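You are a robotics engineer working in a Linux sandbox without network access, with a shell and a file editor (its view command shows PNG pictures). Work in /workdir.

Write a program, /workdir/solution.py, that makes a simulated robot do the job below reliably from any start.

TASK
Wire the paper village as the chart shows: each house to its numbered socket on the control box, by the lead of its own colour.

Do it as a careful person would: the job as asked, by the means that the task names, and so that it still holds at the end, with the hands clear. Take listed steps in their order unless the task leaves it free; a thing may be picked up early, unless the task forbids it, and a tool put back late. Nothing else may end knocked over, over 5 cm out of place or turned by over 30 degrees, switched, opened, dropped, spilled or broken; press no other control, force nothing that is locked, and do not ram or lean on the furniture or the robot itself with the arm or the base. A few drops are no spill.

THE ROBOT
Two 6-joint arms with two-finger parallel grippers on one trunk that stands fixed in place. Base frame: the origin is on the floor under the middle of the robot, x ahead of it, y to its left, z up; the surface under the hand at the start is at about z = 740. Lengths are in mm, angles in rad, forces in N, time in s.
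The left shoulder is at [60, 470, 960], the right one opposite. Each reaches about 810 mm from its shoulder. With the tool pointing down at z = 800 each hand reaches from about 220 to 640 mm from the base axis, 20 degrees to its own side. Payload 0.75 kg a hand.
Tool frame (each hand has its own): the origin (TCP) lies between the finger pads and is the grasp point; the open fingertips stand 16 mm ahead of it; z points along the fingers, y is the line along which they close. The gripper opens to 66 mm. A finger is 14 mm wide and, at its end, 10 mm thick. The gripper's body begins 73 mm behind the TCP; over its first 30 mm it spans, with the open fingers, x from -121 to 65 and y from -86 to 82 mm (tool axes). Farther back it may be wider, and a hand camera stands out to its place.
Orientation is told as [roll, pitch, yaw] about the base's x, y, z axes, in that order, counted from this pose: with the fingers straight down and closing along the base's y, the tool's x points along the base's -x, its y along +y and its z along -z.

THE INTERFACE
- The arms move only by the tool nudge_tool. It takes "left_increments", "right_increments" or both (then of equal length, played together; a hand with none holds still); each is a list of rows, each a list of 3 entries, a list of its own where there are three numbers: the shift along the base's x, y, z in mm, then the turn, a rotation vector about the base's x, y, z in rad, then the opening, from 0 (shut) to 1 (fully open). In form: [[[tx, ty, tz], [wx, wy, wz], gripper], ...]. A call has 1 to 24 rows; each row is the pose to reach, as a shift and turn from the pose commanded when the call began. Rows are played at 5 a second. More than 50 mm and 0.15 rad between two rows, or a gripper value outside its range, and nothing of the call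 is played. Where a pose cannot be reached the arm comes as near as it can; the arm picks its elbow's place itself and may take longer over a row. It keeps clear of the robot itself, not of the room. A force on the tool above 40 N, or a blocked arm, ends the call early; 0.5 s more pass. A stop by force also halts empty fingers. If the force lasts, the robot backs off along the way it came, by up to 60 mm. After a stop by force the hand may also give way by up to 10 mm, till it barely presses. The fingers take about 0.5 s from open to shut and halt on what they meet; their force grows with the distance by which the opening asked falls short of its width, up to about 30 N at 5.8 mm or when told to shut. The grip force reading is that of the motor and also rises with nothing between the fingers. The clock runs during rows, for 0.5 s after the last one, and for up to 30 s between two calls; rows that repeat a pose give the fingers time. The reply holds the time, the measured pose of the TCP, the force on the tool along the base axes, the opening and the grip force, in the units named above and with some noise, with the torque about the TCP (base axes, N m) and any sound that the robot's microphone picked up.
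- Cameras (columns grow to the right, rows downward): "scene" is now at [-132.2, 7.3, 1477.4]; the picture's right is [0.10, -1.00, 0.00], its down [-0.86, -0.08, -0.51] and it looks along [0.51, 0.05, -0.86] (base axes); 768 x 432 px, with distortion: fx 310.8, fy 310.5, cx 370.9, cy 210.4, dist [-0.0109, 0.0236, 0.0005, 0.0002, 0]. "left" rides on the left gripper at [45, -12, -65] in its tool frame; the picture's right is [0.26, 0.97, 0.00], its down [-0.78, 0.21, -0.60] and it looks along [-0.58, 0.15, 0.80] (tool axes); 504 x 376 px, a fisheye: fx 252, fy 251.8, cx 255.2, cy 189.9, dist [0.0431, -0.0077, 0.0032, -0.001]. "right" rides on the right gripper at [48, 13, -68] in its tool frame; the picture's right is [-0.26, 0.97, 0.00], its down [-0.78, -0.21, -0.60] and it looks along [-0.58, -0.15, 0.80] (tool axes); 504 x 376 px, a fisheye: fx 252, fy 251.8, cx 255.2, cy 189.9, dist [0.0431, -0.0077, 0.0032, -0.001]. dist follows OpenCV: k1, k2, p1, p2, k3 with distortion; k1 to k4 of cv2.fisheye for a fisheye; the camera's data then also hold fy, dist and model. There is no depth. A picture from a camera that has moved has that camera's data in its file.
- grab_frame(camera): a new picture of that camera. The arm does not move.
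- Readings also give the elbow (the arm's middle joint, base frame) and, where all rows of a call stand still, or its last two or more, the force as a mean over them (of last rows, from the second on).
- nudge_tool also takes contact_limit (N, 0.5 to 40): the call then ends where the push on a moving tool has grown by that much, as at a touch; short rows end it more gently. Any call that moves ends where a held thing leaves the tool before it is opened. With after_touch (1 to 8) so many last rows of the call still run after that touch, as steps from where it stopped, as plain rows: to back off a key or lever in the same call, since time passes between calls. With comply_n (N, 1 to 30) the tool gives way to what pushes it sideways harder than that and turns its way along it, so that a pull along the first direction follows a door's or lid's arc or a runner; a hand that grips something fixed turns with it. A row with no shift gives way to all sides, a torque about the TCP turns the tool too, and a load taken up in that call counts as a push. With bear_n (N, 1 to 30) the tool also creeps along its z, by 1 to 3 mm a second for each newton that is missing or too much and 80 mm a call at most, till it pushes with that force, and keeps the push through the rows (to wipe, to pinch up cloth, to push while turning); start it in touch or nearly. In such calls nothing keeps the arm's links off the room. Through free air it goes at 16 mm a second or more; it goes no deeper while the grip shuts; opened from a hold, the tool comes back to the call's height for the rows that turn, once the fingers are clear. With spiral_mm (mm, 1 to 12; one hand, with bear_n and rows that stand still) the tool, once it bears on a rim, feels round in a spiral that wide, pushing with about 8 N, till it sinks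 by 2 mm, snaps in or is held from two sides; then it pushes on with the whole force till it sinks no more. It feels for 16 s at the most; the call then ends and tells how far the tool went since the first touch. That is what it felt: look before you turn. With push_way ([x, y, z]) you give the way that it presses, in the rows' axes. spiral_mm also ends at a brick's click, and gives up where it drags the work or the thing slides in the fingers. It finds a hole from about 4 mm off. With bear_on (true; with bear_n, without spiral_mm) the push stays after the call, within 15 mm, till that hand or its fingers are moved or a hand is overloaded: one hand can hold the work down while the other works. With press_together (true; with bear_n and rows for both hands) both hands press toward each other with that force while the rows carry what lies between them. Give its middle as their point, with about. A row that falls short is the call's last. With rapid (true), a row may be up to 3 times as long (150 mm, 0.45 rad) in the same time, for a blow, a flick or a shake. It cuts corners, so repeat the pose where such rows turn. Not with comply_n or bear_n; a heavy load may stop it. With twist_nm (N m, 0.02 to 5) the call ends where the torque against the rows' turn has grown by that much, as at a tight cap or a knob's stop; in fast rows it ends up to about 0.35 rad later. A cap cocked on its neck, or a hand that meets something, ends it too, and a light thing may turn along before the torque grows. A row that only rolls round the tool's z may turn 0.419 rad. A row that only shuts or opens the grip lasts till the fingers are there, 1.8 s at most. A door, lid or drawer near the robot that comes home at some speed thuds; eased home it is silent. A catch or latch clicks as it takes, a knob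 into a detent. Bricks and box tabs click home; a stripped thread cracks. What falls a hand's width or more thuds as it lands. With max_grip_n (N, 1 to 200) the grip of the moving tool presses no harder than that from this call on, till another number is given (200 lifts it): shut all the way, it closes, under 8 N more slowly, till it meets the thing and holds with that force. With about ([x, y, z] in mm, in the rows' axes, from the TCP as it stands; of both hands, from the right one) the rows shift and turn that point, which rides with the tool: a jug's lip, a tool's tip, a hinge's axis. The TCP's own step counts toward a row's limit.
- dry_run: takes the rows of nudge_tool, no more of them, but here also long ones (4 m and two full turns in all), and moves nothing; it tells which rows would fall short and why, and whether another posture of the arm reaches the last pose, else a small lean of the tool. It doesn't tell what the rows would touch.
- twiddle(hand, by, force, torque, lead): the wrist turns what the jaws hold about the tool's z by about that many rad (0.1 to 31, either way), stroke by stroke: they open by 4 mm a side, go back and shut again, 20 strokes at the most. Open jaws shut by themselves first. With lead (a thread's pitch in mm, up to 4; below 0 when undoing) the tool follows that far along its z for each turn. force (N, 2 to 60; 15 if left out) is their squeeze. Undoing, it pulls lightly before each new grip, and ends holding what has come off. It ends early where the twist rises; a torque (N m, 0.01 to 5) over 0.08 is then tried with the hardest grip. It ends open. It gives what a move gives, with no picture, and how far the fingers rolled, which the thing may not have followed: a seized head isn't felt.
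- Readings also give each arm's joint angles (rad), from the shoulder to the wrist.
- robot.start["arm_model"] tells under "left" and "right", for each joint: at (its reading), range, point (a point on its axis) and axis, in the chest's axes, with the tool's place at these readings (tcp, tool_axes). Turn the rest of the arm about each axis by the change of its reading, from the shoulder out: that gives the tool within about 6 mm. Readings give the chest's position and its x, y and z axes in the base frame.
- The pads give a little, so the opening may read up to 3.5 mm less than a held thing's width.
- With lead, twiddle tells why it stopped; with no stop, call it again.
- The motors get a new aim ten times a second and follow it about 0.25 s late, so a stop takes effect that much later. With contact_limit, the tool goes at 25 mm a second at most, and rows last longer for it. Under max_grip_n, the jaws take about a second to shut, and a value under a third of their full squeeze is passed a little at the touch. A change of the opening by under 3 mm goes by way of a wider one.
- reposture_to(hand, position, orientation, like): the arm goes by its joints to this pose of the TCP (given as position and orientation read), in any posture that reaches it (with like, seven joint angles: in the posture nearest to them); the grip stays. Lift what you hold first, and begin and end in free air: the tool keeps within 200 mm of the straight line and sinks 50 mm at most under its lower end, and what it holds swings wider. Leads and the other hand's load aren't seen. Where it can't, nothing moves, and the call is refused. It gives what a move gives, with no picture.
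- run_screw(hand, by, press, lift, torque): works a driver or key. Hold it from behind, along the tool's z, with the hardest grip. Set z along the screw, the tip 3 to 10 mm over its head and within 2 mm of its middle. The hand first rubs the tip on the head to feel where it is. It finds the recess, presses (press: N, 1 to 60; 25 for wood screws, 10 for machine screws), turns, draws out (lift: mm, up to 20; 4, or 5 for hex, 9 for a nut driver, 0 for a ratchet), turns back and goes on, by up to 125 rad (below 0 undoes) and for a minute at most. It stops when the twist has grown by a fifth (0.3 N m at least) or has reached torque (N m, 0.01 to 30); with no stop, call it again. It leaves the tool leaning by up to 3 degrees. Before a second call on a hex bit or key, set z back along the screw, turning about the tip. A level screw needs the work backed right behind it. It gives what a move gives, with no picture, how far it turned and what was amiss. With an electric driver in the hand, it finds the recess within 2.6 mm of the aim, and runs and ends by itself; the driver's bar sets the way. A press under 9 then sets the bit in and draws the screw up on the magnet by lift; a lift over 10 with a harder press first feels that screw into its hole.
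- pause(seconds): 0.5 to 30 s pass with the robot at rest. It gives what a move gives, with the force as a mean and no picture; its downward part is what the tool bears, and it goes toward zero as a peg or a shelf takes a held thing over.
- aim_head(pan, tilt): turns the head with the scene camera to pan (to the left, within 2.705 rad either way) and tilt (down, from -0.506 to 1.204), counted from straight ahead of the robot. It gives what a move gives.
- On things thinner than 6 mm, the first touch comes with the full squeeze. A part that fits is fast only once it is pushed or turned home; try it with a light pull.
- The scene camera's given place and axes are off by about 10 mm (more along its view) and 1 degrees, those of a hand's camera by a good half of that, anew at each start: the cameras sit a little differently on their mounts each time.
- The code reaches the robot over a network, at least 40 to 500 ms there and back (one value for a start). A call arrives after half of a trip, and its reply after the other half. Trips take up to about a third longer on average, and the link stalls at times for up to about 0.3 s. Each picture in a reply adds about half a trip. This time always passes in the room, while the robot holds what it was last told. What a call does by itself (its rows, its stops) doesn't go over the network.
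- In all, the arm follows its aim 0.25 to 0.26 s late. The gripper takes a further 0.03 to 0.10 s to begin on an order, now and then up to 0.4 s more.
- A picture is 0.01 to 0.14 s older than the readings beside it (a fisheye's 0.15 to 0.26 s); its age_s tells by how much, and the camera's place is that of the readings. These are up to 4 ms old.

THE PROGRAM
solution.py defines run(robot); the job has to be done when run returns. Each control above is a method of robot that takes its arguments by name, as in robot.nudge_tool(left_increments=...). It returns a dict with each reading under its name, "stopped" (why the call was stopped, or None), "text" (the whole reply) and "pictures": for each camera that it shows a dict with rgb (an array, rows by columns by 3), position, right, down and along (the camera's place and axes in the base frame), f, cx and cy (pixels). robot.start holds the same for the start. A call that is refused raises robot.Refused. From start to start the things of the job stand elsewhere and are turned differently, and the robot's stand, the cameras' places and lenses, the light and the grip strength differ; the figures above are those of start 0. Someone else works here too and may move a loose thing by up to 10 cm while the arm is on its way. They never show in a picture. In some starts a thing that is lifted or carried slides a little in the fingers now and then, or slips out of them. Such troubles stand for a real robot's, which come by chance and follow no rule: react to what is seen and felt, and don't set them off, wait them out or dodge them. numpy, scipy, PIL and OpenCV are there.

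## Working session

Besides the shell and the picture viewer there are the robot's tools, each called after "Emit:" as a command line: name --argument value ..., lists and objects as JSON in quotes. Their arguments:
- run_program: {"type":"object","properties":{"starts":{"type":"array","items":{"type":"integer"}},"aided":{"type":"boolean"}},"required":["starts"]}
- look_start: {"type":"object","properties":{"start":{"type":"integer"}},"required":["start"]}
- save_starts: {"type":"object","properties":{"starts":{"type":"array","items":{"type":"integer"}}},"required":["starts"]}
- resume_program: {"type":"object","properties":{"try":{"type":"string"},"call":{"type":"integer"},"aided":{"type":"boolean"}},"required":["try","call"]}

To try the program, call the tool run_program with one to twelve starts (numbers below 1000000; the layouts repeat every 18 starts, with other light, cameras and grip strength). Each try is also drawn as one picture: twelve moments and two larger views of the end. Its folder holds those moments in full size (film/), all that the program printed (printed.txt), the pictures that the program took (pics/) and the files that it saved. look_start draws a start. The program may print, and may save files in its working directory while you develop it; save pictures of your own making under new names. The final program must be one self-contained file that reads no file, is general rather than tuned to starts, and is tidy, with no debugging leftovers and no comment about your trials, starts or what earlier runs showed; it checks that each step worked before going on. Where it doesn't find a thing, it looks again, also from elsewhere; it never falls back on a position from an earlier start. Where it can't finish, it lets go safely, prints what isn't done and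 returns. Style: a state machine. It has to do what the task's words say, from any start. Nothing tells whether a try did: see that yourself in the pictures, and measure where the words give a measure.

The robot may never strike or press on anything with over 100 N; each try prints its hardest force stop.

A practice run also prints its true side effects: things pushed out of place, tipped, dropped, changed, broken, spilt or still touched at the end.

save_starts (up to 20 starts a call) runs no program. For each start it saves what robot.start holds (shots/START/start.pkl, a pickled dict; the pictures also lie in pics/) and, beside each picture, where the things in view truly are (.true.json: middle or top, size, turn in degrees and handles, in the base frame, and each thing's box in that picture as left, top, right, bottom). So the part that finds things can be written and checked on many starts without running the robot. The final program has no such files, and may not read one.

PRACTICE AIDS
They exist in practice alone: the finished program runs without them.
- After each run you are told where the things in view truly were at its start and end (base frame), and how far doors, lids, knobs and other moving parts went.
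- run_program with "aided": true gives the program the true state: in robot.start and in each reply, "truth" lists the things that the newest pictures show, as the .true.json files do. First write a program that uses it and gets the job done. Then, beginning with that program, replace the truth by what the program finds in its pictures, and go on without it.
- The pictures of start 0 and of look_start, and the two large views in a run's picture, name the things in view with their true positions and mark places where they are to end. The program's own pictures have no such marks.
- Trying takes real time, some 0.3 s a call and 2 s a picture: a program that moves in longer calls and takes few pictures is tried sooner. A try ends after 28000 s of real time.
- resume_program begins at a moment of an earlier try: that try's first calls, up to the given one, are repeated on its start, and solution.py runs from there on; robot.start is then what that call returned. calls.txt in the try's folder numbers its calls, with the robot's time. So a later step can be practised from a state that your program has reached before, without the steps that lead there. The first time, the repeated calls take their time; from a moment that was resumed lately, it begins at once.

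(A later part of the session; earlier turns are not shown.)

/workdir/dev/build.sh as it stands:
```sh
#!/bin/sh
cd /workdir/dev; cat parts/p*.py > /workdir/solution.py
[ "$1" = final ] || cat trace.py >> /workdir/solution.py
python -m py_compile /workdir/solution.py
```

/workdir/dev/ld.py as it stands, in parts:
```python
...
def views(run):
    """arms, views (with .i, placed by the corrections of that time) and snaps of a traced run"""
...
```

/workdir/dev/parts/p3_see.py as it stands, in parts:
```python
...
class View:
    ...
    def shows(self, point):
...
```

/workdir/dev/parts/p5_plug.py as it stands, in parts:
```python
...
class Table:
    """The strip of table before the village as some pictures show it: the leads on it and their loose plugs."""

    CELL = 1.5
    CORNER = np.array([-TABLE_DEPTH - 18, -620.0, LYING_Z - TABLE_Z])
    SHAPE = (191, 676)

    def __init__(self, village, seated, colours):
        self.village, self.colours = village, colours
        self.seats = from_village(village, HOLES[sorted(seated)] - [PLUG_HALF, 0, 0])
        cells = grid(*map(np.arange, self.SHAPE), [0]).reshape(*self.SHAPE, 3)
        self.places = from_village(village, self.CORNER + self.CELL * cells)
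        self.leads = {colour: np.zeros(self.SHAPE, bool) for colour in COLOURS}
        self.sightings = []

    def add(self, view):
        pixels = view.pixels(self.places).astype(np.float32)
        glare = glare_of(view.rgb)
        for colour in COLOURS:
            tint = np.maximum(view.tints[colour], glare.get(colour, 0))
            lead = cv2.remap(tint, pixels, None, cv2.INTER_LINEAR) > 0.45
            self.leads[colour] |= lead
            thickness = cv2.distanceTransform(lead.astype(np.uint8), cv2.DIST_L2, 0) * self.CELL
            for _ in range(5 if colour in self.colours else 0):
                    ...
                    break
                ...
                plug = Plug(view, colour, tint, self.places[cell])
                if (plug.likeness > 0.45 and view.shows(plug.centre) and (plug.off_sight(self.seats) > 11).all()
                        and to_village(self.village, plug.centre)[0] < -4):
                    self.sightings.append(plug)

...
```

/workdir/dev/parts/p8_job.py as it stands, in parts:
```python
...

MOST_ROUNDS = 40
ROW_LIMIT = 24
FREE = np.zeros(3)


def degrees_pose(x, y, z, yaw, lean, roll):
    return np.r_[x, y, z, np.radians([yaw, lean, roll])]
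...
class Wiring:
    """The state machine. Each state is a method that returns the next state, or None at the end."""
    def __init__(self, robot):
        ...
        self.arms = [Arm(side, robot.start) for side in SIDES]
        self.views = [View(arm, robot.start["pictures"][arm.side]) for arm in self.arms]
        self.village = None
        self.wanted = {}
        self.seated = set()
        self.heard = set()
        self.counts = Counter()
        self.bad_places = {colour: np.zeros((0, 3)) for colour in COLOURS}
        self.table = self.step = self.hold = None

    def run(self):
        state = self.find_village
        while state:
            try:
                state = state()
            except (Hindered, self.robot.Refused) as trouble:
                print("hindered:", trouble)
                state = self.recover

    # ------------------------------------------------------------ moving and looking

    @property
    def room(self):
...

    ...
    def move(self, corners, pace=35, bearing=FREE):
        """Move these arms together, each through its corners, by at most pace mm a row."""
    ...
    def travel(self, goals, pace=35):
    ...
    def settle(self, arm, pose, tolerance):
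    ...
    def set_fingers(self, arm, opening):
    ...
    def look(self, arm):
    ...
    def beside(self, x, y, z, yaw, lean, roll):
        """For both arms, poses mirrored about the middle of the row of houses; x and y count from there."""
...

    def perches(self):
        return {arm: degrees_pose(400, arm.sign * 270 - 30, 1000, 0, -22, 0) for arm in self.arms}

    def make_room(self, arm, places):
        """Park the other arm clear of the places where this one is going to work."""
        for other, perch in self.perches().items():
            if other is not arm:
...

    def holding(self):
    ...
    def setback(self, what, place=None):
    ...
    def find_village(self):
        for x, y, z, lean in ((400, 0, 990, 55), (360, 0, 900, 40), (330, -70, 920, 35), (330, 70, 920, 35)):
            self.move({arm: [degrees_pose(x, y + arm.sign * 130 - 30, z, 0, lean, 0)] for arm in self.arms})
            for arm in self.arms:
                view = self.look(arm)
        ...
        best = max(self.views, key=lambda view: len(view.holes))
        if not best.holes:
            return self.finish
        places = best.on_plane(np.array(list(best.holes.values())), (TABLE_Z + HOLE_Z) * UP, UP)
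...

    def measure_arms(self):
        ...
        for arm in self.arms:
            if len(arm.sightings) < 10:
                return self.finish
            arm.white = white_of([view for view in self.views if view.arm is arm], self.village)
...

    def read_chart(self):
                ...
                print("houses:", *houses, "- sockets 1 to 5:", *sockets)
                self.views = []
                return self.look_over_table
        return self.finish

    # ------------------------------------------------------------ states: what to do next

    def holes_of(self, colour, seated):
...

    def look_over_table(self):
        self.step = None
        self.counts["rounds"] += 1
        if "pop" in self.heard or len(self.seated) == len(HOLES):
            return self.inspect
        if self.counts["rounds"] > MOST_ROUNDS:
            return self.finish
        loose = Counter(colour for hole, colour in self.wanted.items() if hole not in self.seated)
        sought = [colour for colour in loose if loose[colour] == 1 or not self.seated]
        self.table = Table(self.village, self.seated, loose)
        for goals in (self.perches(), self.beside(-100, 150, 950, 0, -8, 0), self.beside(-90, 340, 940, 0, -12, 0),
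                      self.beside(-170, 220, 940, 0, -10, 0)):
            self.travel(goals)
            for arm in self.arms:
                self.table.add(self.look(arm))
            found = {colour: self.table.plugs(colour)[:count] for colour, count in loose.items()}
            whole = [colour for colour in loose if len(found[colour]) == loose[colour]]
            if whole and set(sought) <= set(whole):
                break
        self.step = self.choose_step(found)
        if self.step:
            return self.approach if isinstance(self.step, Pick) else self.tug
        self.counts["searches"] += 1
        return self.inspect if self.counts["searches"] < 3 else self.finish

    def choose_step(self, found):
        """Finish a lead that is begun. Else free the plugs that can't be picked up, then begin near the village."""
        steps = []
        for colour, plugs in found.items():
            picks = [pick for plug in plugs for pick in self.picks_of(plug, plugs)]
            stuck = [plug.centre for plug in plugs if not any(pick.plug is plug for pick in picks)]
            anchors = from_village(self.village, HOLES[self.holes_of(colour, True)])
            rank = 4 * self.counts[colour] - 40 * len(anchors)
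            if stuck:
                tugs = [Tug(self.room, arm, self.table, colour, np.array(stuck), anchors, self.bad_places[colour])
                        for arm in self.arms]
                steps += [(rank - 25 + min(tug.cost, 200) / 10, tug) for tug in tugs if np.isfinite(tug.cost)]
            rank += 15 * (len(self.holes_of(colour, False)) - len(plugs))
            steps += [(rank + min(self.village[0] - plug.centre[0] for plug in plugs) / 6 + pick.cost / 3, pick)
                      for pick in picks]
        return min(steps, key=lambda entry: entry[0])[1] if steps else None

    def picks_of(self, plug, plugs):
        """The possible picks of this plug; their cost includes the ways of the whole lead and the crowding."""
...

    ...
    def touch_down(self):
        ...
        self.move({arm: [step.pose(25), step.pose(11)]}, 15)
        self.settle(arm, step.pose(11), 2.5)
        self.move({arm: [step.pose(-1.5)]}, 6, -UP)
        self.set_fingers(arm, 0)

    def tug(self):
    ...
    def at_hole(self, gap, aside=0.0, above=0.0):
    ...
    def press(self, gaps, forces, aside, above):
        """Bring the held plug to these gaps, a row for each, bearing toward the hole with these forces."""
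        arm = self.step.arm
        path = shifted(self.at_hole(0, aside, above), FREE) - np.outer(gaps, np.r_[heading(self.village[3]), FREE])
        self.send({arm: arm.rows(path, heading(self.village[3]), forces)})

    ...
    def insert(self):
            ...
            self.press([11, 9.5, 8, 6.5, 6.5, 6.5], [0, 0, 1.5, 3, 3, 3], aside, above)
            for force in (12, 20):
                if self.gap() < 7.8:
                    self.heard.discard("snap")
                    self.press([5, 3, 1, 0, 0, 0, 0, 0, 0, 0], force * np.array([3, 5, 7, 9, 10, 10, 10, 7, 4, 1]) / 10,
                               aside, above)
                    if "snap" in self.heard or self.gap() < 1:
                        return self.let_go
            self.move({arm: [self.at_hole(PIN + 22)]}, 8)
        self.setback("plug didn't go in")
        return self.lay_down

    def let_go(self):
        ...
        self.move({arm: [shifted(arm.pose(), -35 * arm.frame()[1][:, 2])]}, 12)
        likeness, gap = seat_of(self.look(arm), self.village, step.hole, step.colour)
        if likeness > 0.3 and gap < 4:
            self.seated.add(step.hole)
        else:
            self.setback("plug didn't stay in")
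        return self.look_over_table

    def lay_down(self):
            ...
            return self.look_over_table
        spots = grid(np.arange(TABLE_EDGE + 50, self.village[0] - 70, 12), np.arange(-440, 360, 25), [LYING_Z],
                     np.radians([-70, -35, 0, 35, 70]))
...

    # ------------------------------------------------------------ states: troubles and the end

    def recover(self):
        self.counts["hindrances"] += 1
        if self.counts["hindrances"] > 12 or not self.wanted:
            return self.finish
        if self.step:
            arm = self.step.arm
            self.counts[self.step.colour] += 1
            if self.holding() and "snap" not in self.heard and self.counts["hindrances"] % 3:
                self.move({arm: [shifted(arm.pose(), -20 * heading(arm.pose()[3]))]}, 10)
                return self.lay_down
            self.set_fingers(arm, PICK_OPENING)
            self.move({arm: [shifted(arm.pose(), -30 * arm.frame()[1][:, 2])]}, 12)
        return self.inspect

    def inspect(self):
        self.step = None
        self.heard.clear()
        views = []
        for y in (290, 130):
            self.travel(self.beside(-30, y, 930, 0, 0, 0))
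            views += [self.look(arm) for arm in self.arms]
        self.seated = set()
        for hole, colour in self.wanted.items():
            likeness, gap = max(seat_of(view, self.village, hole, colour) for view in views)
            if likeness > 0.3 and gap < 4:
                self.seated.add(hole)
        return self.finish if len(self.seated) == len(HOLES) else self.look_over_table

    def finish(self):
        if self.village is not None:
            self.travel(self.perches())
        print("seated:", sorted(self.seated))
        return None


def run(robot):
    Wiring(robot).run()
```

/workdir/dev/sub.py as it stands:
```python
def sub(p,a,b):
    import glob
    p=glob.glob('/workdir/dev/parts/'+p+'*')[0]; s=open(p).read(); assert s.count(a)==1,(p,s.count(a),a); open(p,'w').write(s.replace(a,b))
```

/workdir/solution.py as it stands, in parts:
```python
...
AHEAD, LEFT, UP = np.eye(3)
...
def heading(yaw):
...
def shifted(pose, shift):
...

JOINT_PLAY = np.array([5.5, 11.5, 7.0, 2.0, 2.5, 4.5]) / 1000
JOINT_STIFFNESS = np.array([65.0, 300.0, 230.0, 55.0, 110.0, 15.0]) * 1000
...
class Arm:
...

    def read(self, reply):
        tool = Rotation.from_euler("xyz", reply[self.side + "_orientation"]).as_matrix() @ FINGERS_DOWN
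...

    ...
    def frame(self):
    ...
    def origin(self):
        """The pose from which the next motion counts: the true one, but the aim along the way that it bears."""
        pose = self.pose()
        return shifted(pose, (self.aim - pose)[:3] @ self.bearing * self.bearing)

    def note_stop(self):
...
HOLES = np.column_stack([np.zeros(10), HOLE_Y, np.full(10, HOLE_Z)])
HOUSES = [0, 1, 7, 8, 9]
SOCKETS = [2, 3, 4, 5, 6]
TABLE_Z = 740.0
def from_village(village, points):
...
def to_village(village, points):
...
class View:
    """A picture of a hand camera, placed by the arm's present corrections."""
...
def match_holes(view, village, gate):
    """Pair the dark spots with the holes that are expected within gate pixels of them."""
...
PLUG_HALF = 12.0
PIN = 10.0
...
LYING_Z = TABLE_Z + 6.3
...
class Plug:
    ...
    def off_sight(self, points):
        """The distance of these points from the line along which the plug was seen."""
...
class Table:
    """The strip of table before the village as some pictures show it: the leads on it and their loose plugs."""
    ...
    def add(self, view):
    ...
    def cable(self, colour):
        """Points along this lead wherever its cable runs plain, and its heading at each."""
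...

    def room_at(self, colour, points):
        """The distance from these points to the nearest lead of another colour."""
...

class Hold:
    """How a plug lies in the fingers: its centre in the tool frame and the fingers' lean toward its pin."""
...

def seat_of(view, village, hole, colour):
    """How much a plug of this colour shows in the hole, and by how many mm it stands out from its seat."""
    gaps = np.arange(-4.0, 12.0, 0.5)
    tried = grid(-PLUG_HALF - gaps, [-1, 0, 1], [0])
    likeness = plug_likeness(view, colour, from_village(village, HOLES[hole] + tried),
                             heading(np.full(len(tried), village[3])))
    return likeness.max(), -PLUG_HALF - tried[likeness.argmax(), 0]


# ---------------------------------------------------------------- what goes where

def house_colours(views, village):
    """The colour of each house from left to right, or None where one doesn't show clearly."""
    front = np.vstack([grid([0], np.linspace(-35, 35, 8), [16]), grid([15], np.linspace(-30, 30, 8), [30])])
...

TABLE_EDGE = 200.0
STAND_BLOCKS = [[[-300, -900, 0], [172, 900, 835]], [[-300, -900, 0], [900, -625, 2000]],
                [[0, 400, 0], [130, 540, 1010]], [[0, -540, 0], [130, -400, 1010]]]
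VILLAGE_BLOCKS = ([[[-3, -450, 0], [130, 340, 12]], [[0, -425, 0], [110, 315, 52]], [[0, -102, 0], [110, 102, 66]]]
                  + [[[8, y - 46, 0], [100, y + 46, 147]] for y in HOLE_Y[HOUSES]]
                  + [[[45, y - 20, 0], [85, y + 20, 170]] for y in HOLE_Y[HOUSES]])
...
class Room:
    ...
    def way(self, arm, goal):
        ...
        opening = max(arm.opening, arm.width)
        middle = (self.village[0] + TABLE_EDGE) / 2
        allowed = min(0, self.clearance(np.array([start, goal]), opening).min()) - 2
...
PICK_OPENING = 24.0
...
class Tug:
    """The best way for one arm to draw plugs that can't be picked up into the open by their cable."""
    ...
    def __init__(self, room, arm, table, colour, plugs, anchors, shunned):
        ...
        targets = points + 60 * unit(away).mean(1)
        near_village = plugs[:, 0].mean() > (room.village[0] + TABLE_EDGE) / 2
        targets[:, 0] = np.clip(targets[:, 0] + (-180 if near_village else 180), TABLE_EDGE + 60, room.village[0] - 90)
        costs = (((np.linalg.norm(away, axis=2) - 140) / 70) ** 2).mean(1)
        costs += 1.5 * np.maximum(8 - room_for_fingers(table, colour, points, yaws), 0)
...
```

```bash
cd /workdir/dev; python - <<'E'
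from sub import sub
# arm
sub('p2','JOINT_PLAY = np.array([5.5, 11.5, 7.0,','JOINT_PLAY = np.array([4.8, 12.5, 7.0,')
sub('p2','''        """The pose from which the next motion counts: the true one, but the aim along the way that it bears."""
        pose = self.pose()
        return shifted(pose, (self.aim - pose)[:3] @ self.bearing * self.bearing)
''','''        """The pose from which the next motion counts.

        It is the true one, less the part of the miss that is mere tremor, and the aim along the way that it bears.
        """
        pose = self.pose()
        miss = (self.aim - pose)[:3]
        tremor = np.clip(0.35 * miss, -1.5, 1.5)
        return shifted(pose, tremor + (miss - tremor) @ self.bearing * self.bearing)
''')
# table
sub('p5','''                if (plug.likeness > 0.45 and view.shows(plug.centre) and (plug.off_sight(self.seats) > 11).all()
                        and to_village(self.village, plug.centre)[0] < -4):
''','''                on_strip = (to_village(self.village, plug.centre) < self.CORNER + self.CELL * self.LAST)[:2].all()
                if (plug.likeness > 0.45 and on_strip and view.shows(plug.centre)
                        and (plug.off_sight(self.seats) > 11).all()):
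''')
sub('p5','''    SHAPE = (191, 676)
''','''    SHAPE = (191, 672)
    LAST = np.r_[SHAPE, 0]
''')
sub('p5','''    def room_at(''','''    def far_end(self, colour, known):
        """Where to suspect an unseen plug: where its cable runs off the table, else farthest from the known ends."""
        points, _ = self.cable(colour)
        if not len(points):
            return []
        depths = -to_village(self.village, points)[:, 0]
        if depths.max() > TABLE_DEPTH - 12:
            return [points[depths.argmax()]]
        known = np.reshape(known, (-1, 3)) if len(known) else points[:1]
        return [points[np.linalg.norm(points[:, None] - known, axis=2).min(1).argmax()]]

    def room_at(''')
# room
sub('p7','TABLE_EDGE = 200.0\n','')
sub('p7','''[[0, -102, 0], [110, 102, 66]]]
''','''[[0, -102, 0], [110, 102, 66]],
                   [[-300, 490, 0], [300, 900, 70]]]
''')
sub('p7','middle = (self.village[0] + TABLE_EDGE) / 2','middle = self.village[0] - TABLE_DEPTH / 2')
sub('p7','''        near_village = plugs[:, 0].mean() > (room.village[0] + TABLE_EDGE) / 2
        targets[:, 0] = np.clip(targets[:, 0] + (-180 if near_village else 180), TABLE_EDGE + 60, room.village[0] - 90)
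''','''        front = room.village[0]
        pull = 180 * np.sign(front - TABLE_DEPTH / 2 - plugs[:, 0].mean())
        targets[:, 0] = np.clip(targets[:, 0] + pull, front - TABLE_DEPTH + 60, front - 90)
''')
s=open('parts/p8_job.py').read()
a=s.index('    def run(self):'); b=s.index('    # ------------------------------------------------------------ moving and looking')
s=s[:a]+'''    def run(self):
        state = self.find_village
        while state:
            try:
                state = state()
            except (Hindered, self.robot.Refused) as trouble:
                print("hindered:", trouble)
                self.counts["hindrances"] += 1
                state = self.recover if self.counts["hindrances"] < MOST_HINDRANCES + 5 else self.report

'''+s[b:]
a=s.index('    # ------------------------------------------------------------ states: troubles and the end')
s=s[:a]+'''    # ------------------------------------------------------------ states: troubles and the end

    def recover(self):
        """After a stop: back off, lay down what is held, and see what still holds."""
        step = self.step
        if step:
            self.counts[step.colour] += 1
            if self.holding() and self.counts["hindrances"] % 3:
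                pose = step.arm.pose()
                self.move({step.arm: [shifted(pose, 10 * UP - 25 * heading(pose[3]))]}, 8)
                self.hold = Hold(self.look(step.arm), step.colour, step.stance[0])
                return self.lay_down
            self.set_fingers(step.arm, PICK_OPENING)
        self.move({arm: [shifted(arm.pose(), -35 * arm.frame()[1][:, 2])] for arm in self.arms
                   if arm.pose()[2] < TABLE_Z + 200}, 12)
        if self.counts["hindrances"] > MOST_HINDRANCES:
            return self.finish
        return self.inspect if self.wanted else self.find_village

    def inspect(self):
        """See anew which plugs are seated."""
        self.step = None
        self.heard.clear()
        self.inspected = True
        seated = set()
        for place in ((-30, 290, 930, 0, 0, 0), (-30, 130, 930, 0, 0, 0), (-90, 220, 890, 0, 15, 0)):
            self.travel(self.beside(*place))
            for arm in self.arms:
                view = self.look(arm)
                seated |= {hole for hole, colour in self.wanted.items() if is_seated(view, self.village, hole, colour)}
            if len(seated) == len(HOLES):
                break
        self.seated = seated
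        return self.finish if len(seated) == len(HOLES) else self.look_over_table

    def finish(self):
        self.step = None
        if self.wanted:
            self.travel(self.beside(*LOOKOUTS[0]))
        return self.report

    def report(self):
        if not self.wanted:
            print("not done: couldn't make out the village and its chart; nothing is wired")
        elif len(self.seated) == len(HOLES):
            print("done: every house is wired to its socket")
        for hole in sorted(set(self.wanted) - self.seated):
            place = "its house" if hole in HOUSES else f"socket {SOCKETS.index(hole) + 1}"
            print(f"not done: the {self.wanted[hole]} lead isn't plugged into {place}")
        return None


def run(robot):
    Wiring(robot).run()
'''
a=s.index('    def look_over_table(self):'); b=s.index('    def picks_of(')
s=s[:a]+'''    def look_over_table(self):
        self.step = None
        self.counts["rounds"] += 1
        if "pop" in self.heard or len(self.seated) == len(HOLES):
            return self.inspect
        if self.counts["rounds"] > MOST_ROUNDS:
            return self.finish
        loose = Counter(colour for hole, colour in self.wanted.items() if hole not in self.seated)
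        begun = {colour for colour in loose if loose[colour] == 1}
        self.table = Table(self.village, self.seated, begun or loose)
        for number, place in enumerate(LOOKOUTS):
            self.travel(self.beside(*place))
            for arm in self.arms:
                self.table.add(self.look(arm))
            found = {colour: self.table.plugs(colour)[:loose[colour]] for colour in self.table.colours}
            sure = [sum(plug.likeness > 0.56 for plug in plugs) == loose[colour] for colour, plugs in found.items()]
            if all(sure) or (any(sure) and number > 0):
                break
        if any(not found[colour] for colour in begun) and not self.inspected:
            return self.inspect
        self.step = self.choose_step(found)
        if self.step:
            self.inspected = False
            return self.approach if isinstance(self.step, Pick) else self.tug
        self.counts["searches"] += 1
        return self.inspect if self.counts["searches"] < 4 else self.finish

    def choose_step(self, found):
        """Free the plugs that can't be picked up, then take the leads in turn from the village outward."""
        steps = []
        for colour, plugs in found.items():
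            picks = [pick for plug in plugs for pick in self.picks_of(plug, plugs)]
            stuck = [plug.centre for plug in plugs if not any(pick.plug is plug for pick in picks)]
            anchors = from_village(self.village, HOLES[self.holes_of(colour, True)])
            unseen = 2 - len(anchors) - len(plugs)
            rank = 4 * self.counts[colour] + 15 * unseen
            if not plugs and self.inspected:
                stuck, rank = self.table.far_end(colour, anchors), rank + 100
            if stuck:
                tugs = [Tug(self.room, arm, self.table, colour, np.array(stuck), anchors, self.bad_places[colour])
                        for arm in self.arms]
                steps += [(rank - 25 + min(tug.cost, 200) / 10, tug) for tug in tugs if np.isfinite(tug.cost)]
            steps += [(rank + min(self.village[0] - plug.centre[0] for plug in plugs) / 6 + pick.cost / 3, pick)
                      for pick in picks]
        return min(steps, key=lambda entry: entry[0])[1] if steps else None

'''+s[b:]
open('parts/p8_job.py','w').write(s)
sub('p8','MOST_ROUNDS = 40\n','MOST_ROUNDS = 45\nMOST_HINDRANCES = 15\n')
sub('p8','FREE = np.zeros(3)\n','''FREE = np.zeros(3)
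LOOKOUTS = ((-130, 220, 1030, -15, -11, 0), (-60, 260, 980, 10, -15, 0), (-130, 260, 1000, 15, -32, 0),
            (-100, 140, 940, 0, -8, 0))
''')
sub('p8','''        self.heard = set()
        self.counts''','''        self.heard = set()
        self.inspected = False
        self.counts''')
sub('p8','''    def perches(self):
        return {arm: degrees_pose(400, arm.sign * 270 - 30, 1000, 0, -22, 0) for arm in self.arms}

''','')
sub('p8','self.perches().items()','self.beside(*LOOKOUTS[0]).items()')
sub('p8','''        for x, y, z, lean in ((400, 0, 990, 55), (360, 0, 900, 40), (330, -70, 920, 35), (330, 70, 920, 35)):
            self.move({arm: [degrees_pose(x, y + arm.sign * 130 - 30, z, 0, lean, 0)] for arm in self.arms})
''','''        again = self.counts["surveys"]
        self.counts["surveys"] += 1
        if again > 2:
            return self.finish
        self.views = []
        for arm in self.arms:
            arm.forget_corrections()
        for x, y, z, lean in ((400, 0, 990, 55), (360, 0, 900, 40), (330, -70, 920, 35), (330, 70, 920, 35)):
            self.move({arm: [degrees_pose(x, y + arm.sign * (130 + 30 * again) - 30, z, 0, lean - 8 * again, 0)]
                       for arm in self.arms})
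''')
sub('p8','''        self.views = [View(arm, robot.start["pictures"][arm.side]) for arm in self.arms]
''','''        self.views = []
''')
sub('p8','''        if not best.holes:
            return self.finish''','''        if not best.holes:
            return self.find_village''')
sub('p8','''            if len(arm.sightings) < 10:
                return self.finish''','''            if len(arm.sightings) < 10:
                return self.find_village''')
sub('p8','''                return self.look_over_table
        return self.finish

''','''                return self.look_over_table
        return self.find_village

''')
sub('p2','''    def read(self, reply):''','''    def forget_corrections(self):
        self.errors = np.zeros(12)
        self.white = np.ones(3)
        self.aim = self.pose()

    def read(self, reply):''')
sub('p8','self.settle(arm, step.pose(11), 2.5)','self.settle(arm, step.pose(11), 3.0)')
sub('p8','step.pose(-1.5)','step.pose(-2.5)')
sub('p8','''            for force in (12, 20):
                if self.gap() < 7.8:
                    self.heard.discard("snap")
                    self.press([5, 3, 1, 0, 0, 0, 0, 0, 0, 0], force * np.array([3, 5, 7, 9, 10, 10, 10, 7, 4, 1]) / 10,
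                               aside, above)
                    if "snap" in self.heard or self.gap() < 1:
                        return self.let_go
''','''            self.heard.discard("snap")
            for force, inside in ((12, PIN - 0.5), (20, PIN - 3.5)):
                if self.gap() < inside:
                    self.press([5, 3, 1, 0, 0, 0, 0, 0, 0, 0], force * PUSH_PROFILE, aside, above)
                    if "snap" in self.heard:
                        return self.let_go
            if self.gap() < 0.5:
                return self.let_go
''')
sub('p8','FREE = np.zeros(3)\n','FREE = np.zeros(3)\nPUSH_PROFILE = np.array([0.3, 0.5, 0.7, 0.9, 1.0, 1.0, 1.0, 0.7, 0.4, 0.1])\n')
sub('p8','path = shifted(self.at_hole(0, aside, above), FREE) - np.outer(gaps, np.r_[heading(self.village[3]), FREE])','path = np.array([shifted(seat, -gap * heading(self.village[3])) for gap in gaps])')
sub('p8','''        arm = self.step.arm
        path =''','''        arm, seat = self.step.arm, self.at_hole(0, aside, above)
        path =''')
sub('p8','''        likeness, gap = seat_of(self.look(arm), self.village, step.hole, step.colour)
        if likeness > 0.3 and gap < 4:
            self.seated.add(step.hole)
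        else:
            self.setback("plug didn't stay in")
        return self.look_over_table
''','''        if not is_seated(self.look(arm), self.village, step.hole, step.colour):
            self.setback("plug not seen in its seat")
            return self.inspect
        self.seated.add(step.hole)
        return self.look_over_table
''')
sub('p8','np.arange(TABLE_EDGE + 50, self.village[0] - 70, 12), np.arange(-440, 360, 25), [LYING_Z],','self.village[0] - np.arange(70, TABLE_DEPTH - 55, 12), self.village[1] + np.arange(-440, 340, 25), [LYING_Z],')
sub('p5','''def seat_of(view, village, hole, colour):
    """How much a plug of this colour shows in the hole, and by how many mm it stands out from its seat."""
''','''def seat_of(view, village, hole, colour):
    """How much a plug of this colour shows in the hole, and by how many mm it stands out from its seat."""
    if not view.shows(from_village(village, HOLES[hole] - [PLUG_HALF, 0, 0])):
        return 0.0, 0.0
''')
sub('p5','''    return likeness.max(), -PLUG_HALF - tried[likeness.argmax(), 0]
''','''    return likeness.max(), -PLUG_HALF - tried[likeness.argmax(), 0]


def is_seated(view, village, hole, colour):
    likeness, gap = seat_of(view, village, hole, colour)
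    return likeness > 0.38 and gap < 3.5
''')
E
cat > opts.py <<'E'
TMAX=850; NMAX=11
STATES='find_village measure_arms read_chart look_over_table tug approach grasp carry insert let_go lay_down recover inspect finish'
E
./build.sh; grep -n "TABLE_EDGE\|perches" ../solution.py; python - <<'E'
from ld import *
A,get,L,S=views('017_start2')
for i in range(len(L)):
    if L[i][0]=='grab_frame' and i<20:
        v=get(i); print(i,v.arm.side,len(match_holes(v,v.village if v.village is not None else S[2][2],8)),end='; ')
E
```

```text
2 left 0; 3 right 1; 5 left 7; 6 right 9; 8 left 3; 9 right 2; 11 left 5; 12 right 3; 14 left 2; 15 right 1; 17 left 2; 18 right 1; 
```

```bash
cd /workdir/dev; python - <<'E'
from sub import sub
sub('p8','''        self.views = []
        for arm in self.arms:
            arm.forget_corrections()
''','''        for arm in self.arms:
            arm.forget_corrections()
        self.views = [View(arm, self.robot.start["pictures"][arm.side]) for arm in self.arms]
''')
sub('p8','self.seated, begun or loose)','self.seated, begun if begun and not self.counts["searches"] else loose)')
sub('p8','rank = 4 * self.counts[colour] + 15 * unseen','rank = 4 * self.counts[colour] + 15 * unseen - 60 * len(anchors)')
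E
./build.sh
```

```text
(no output)
```

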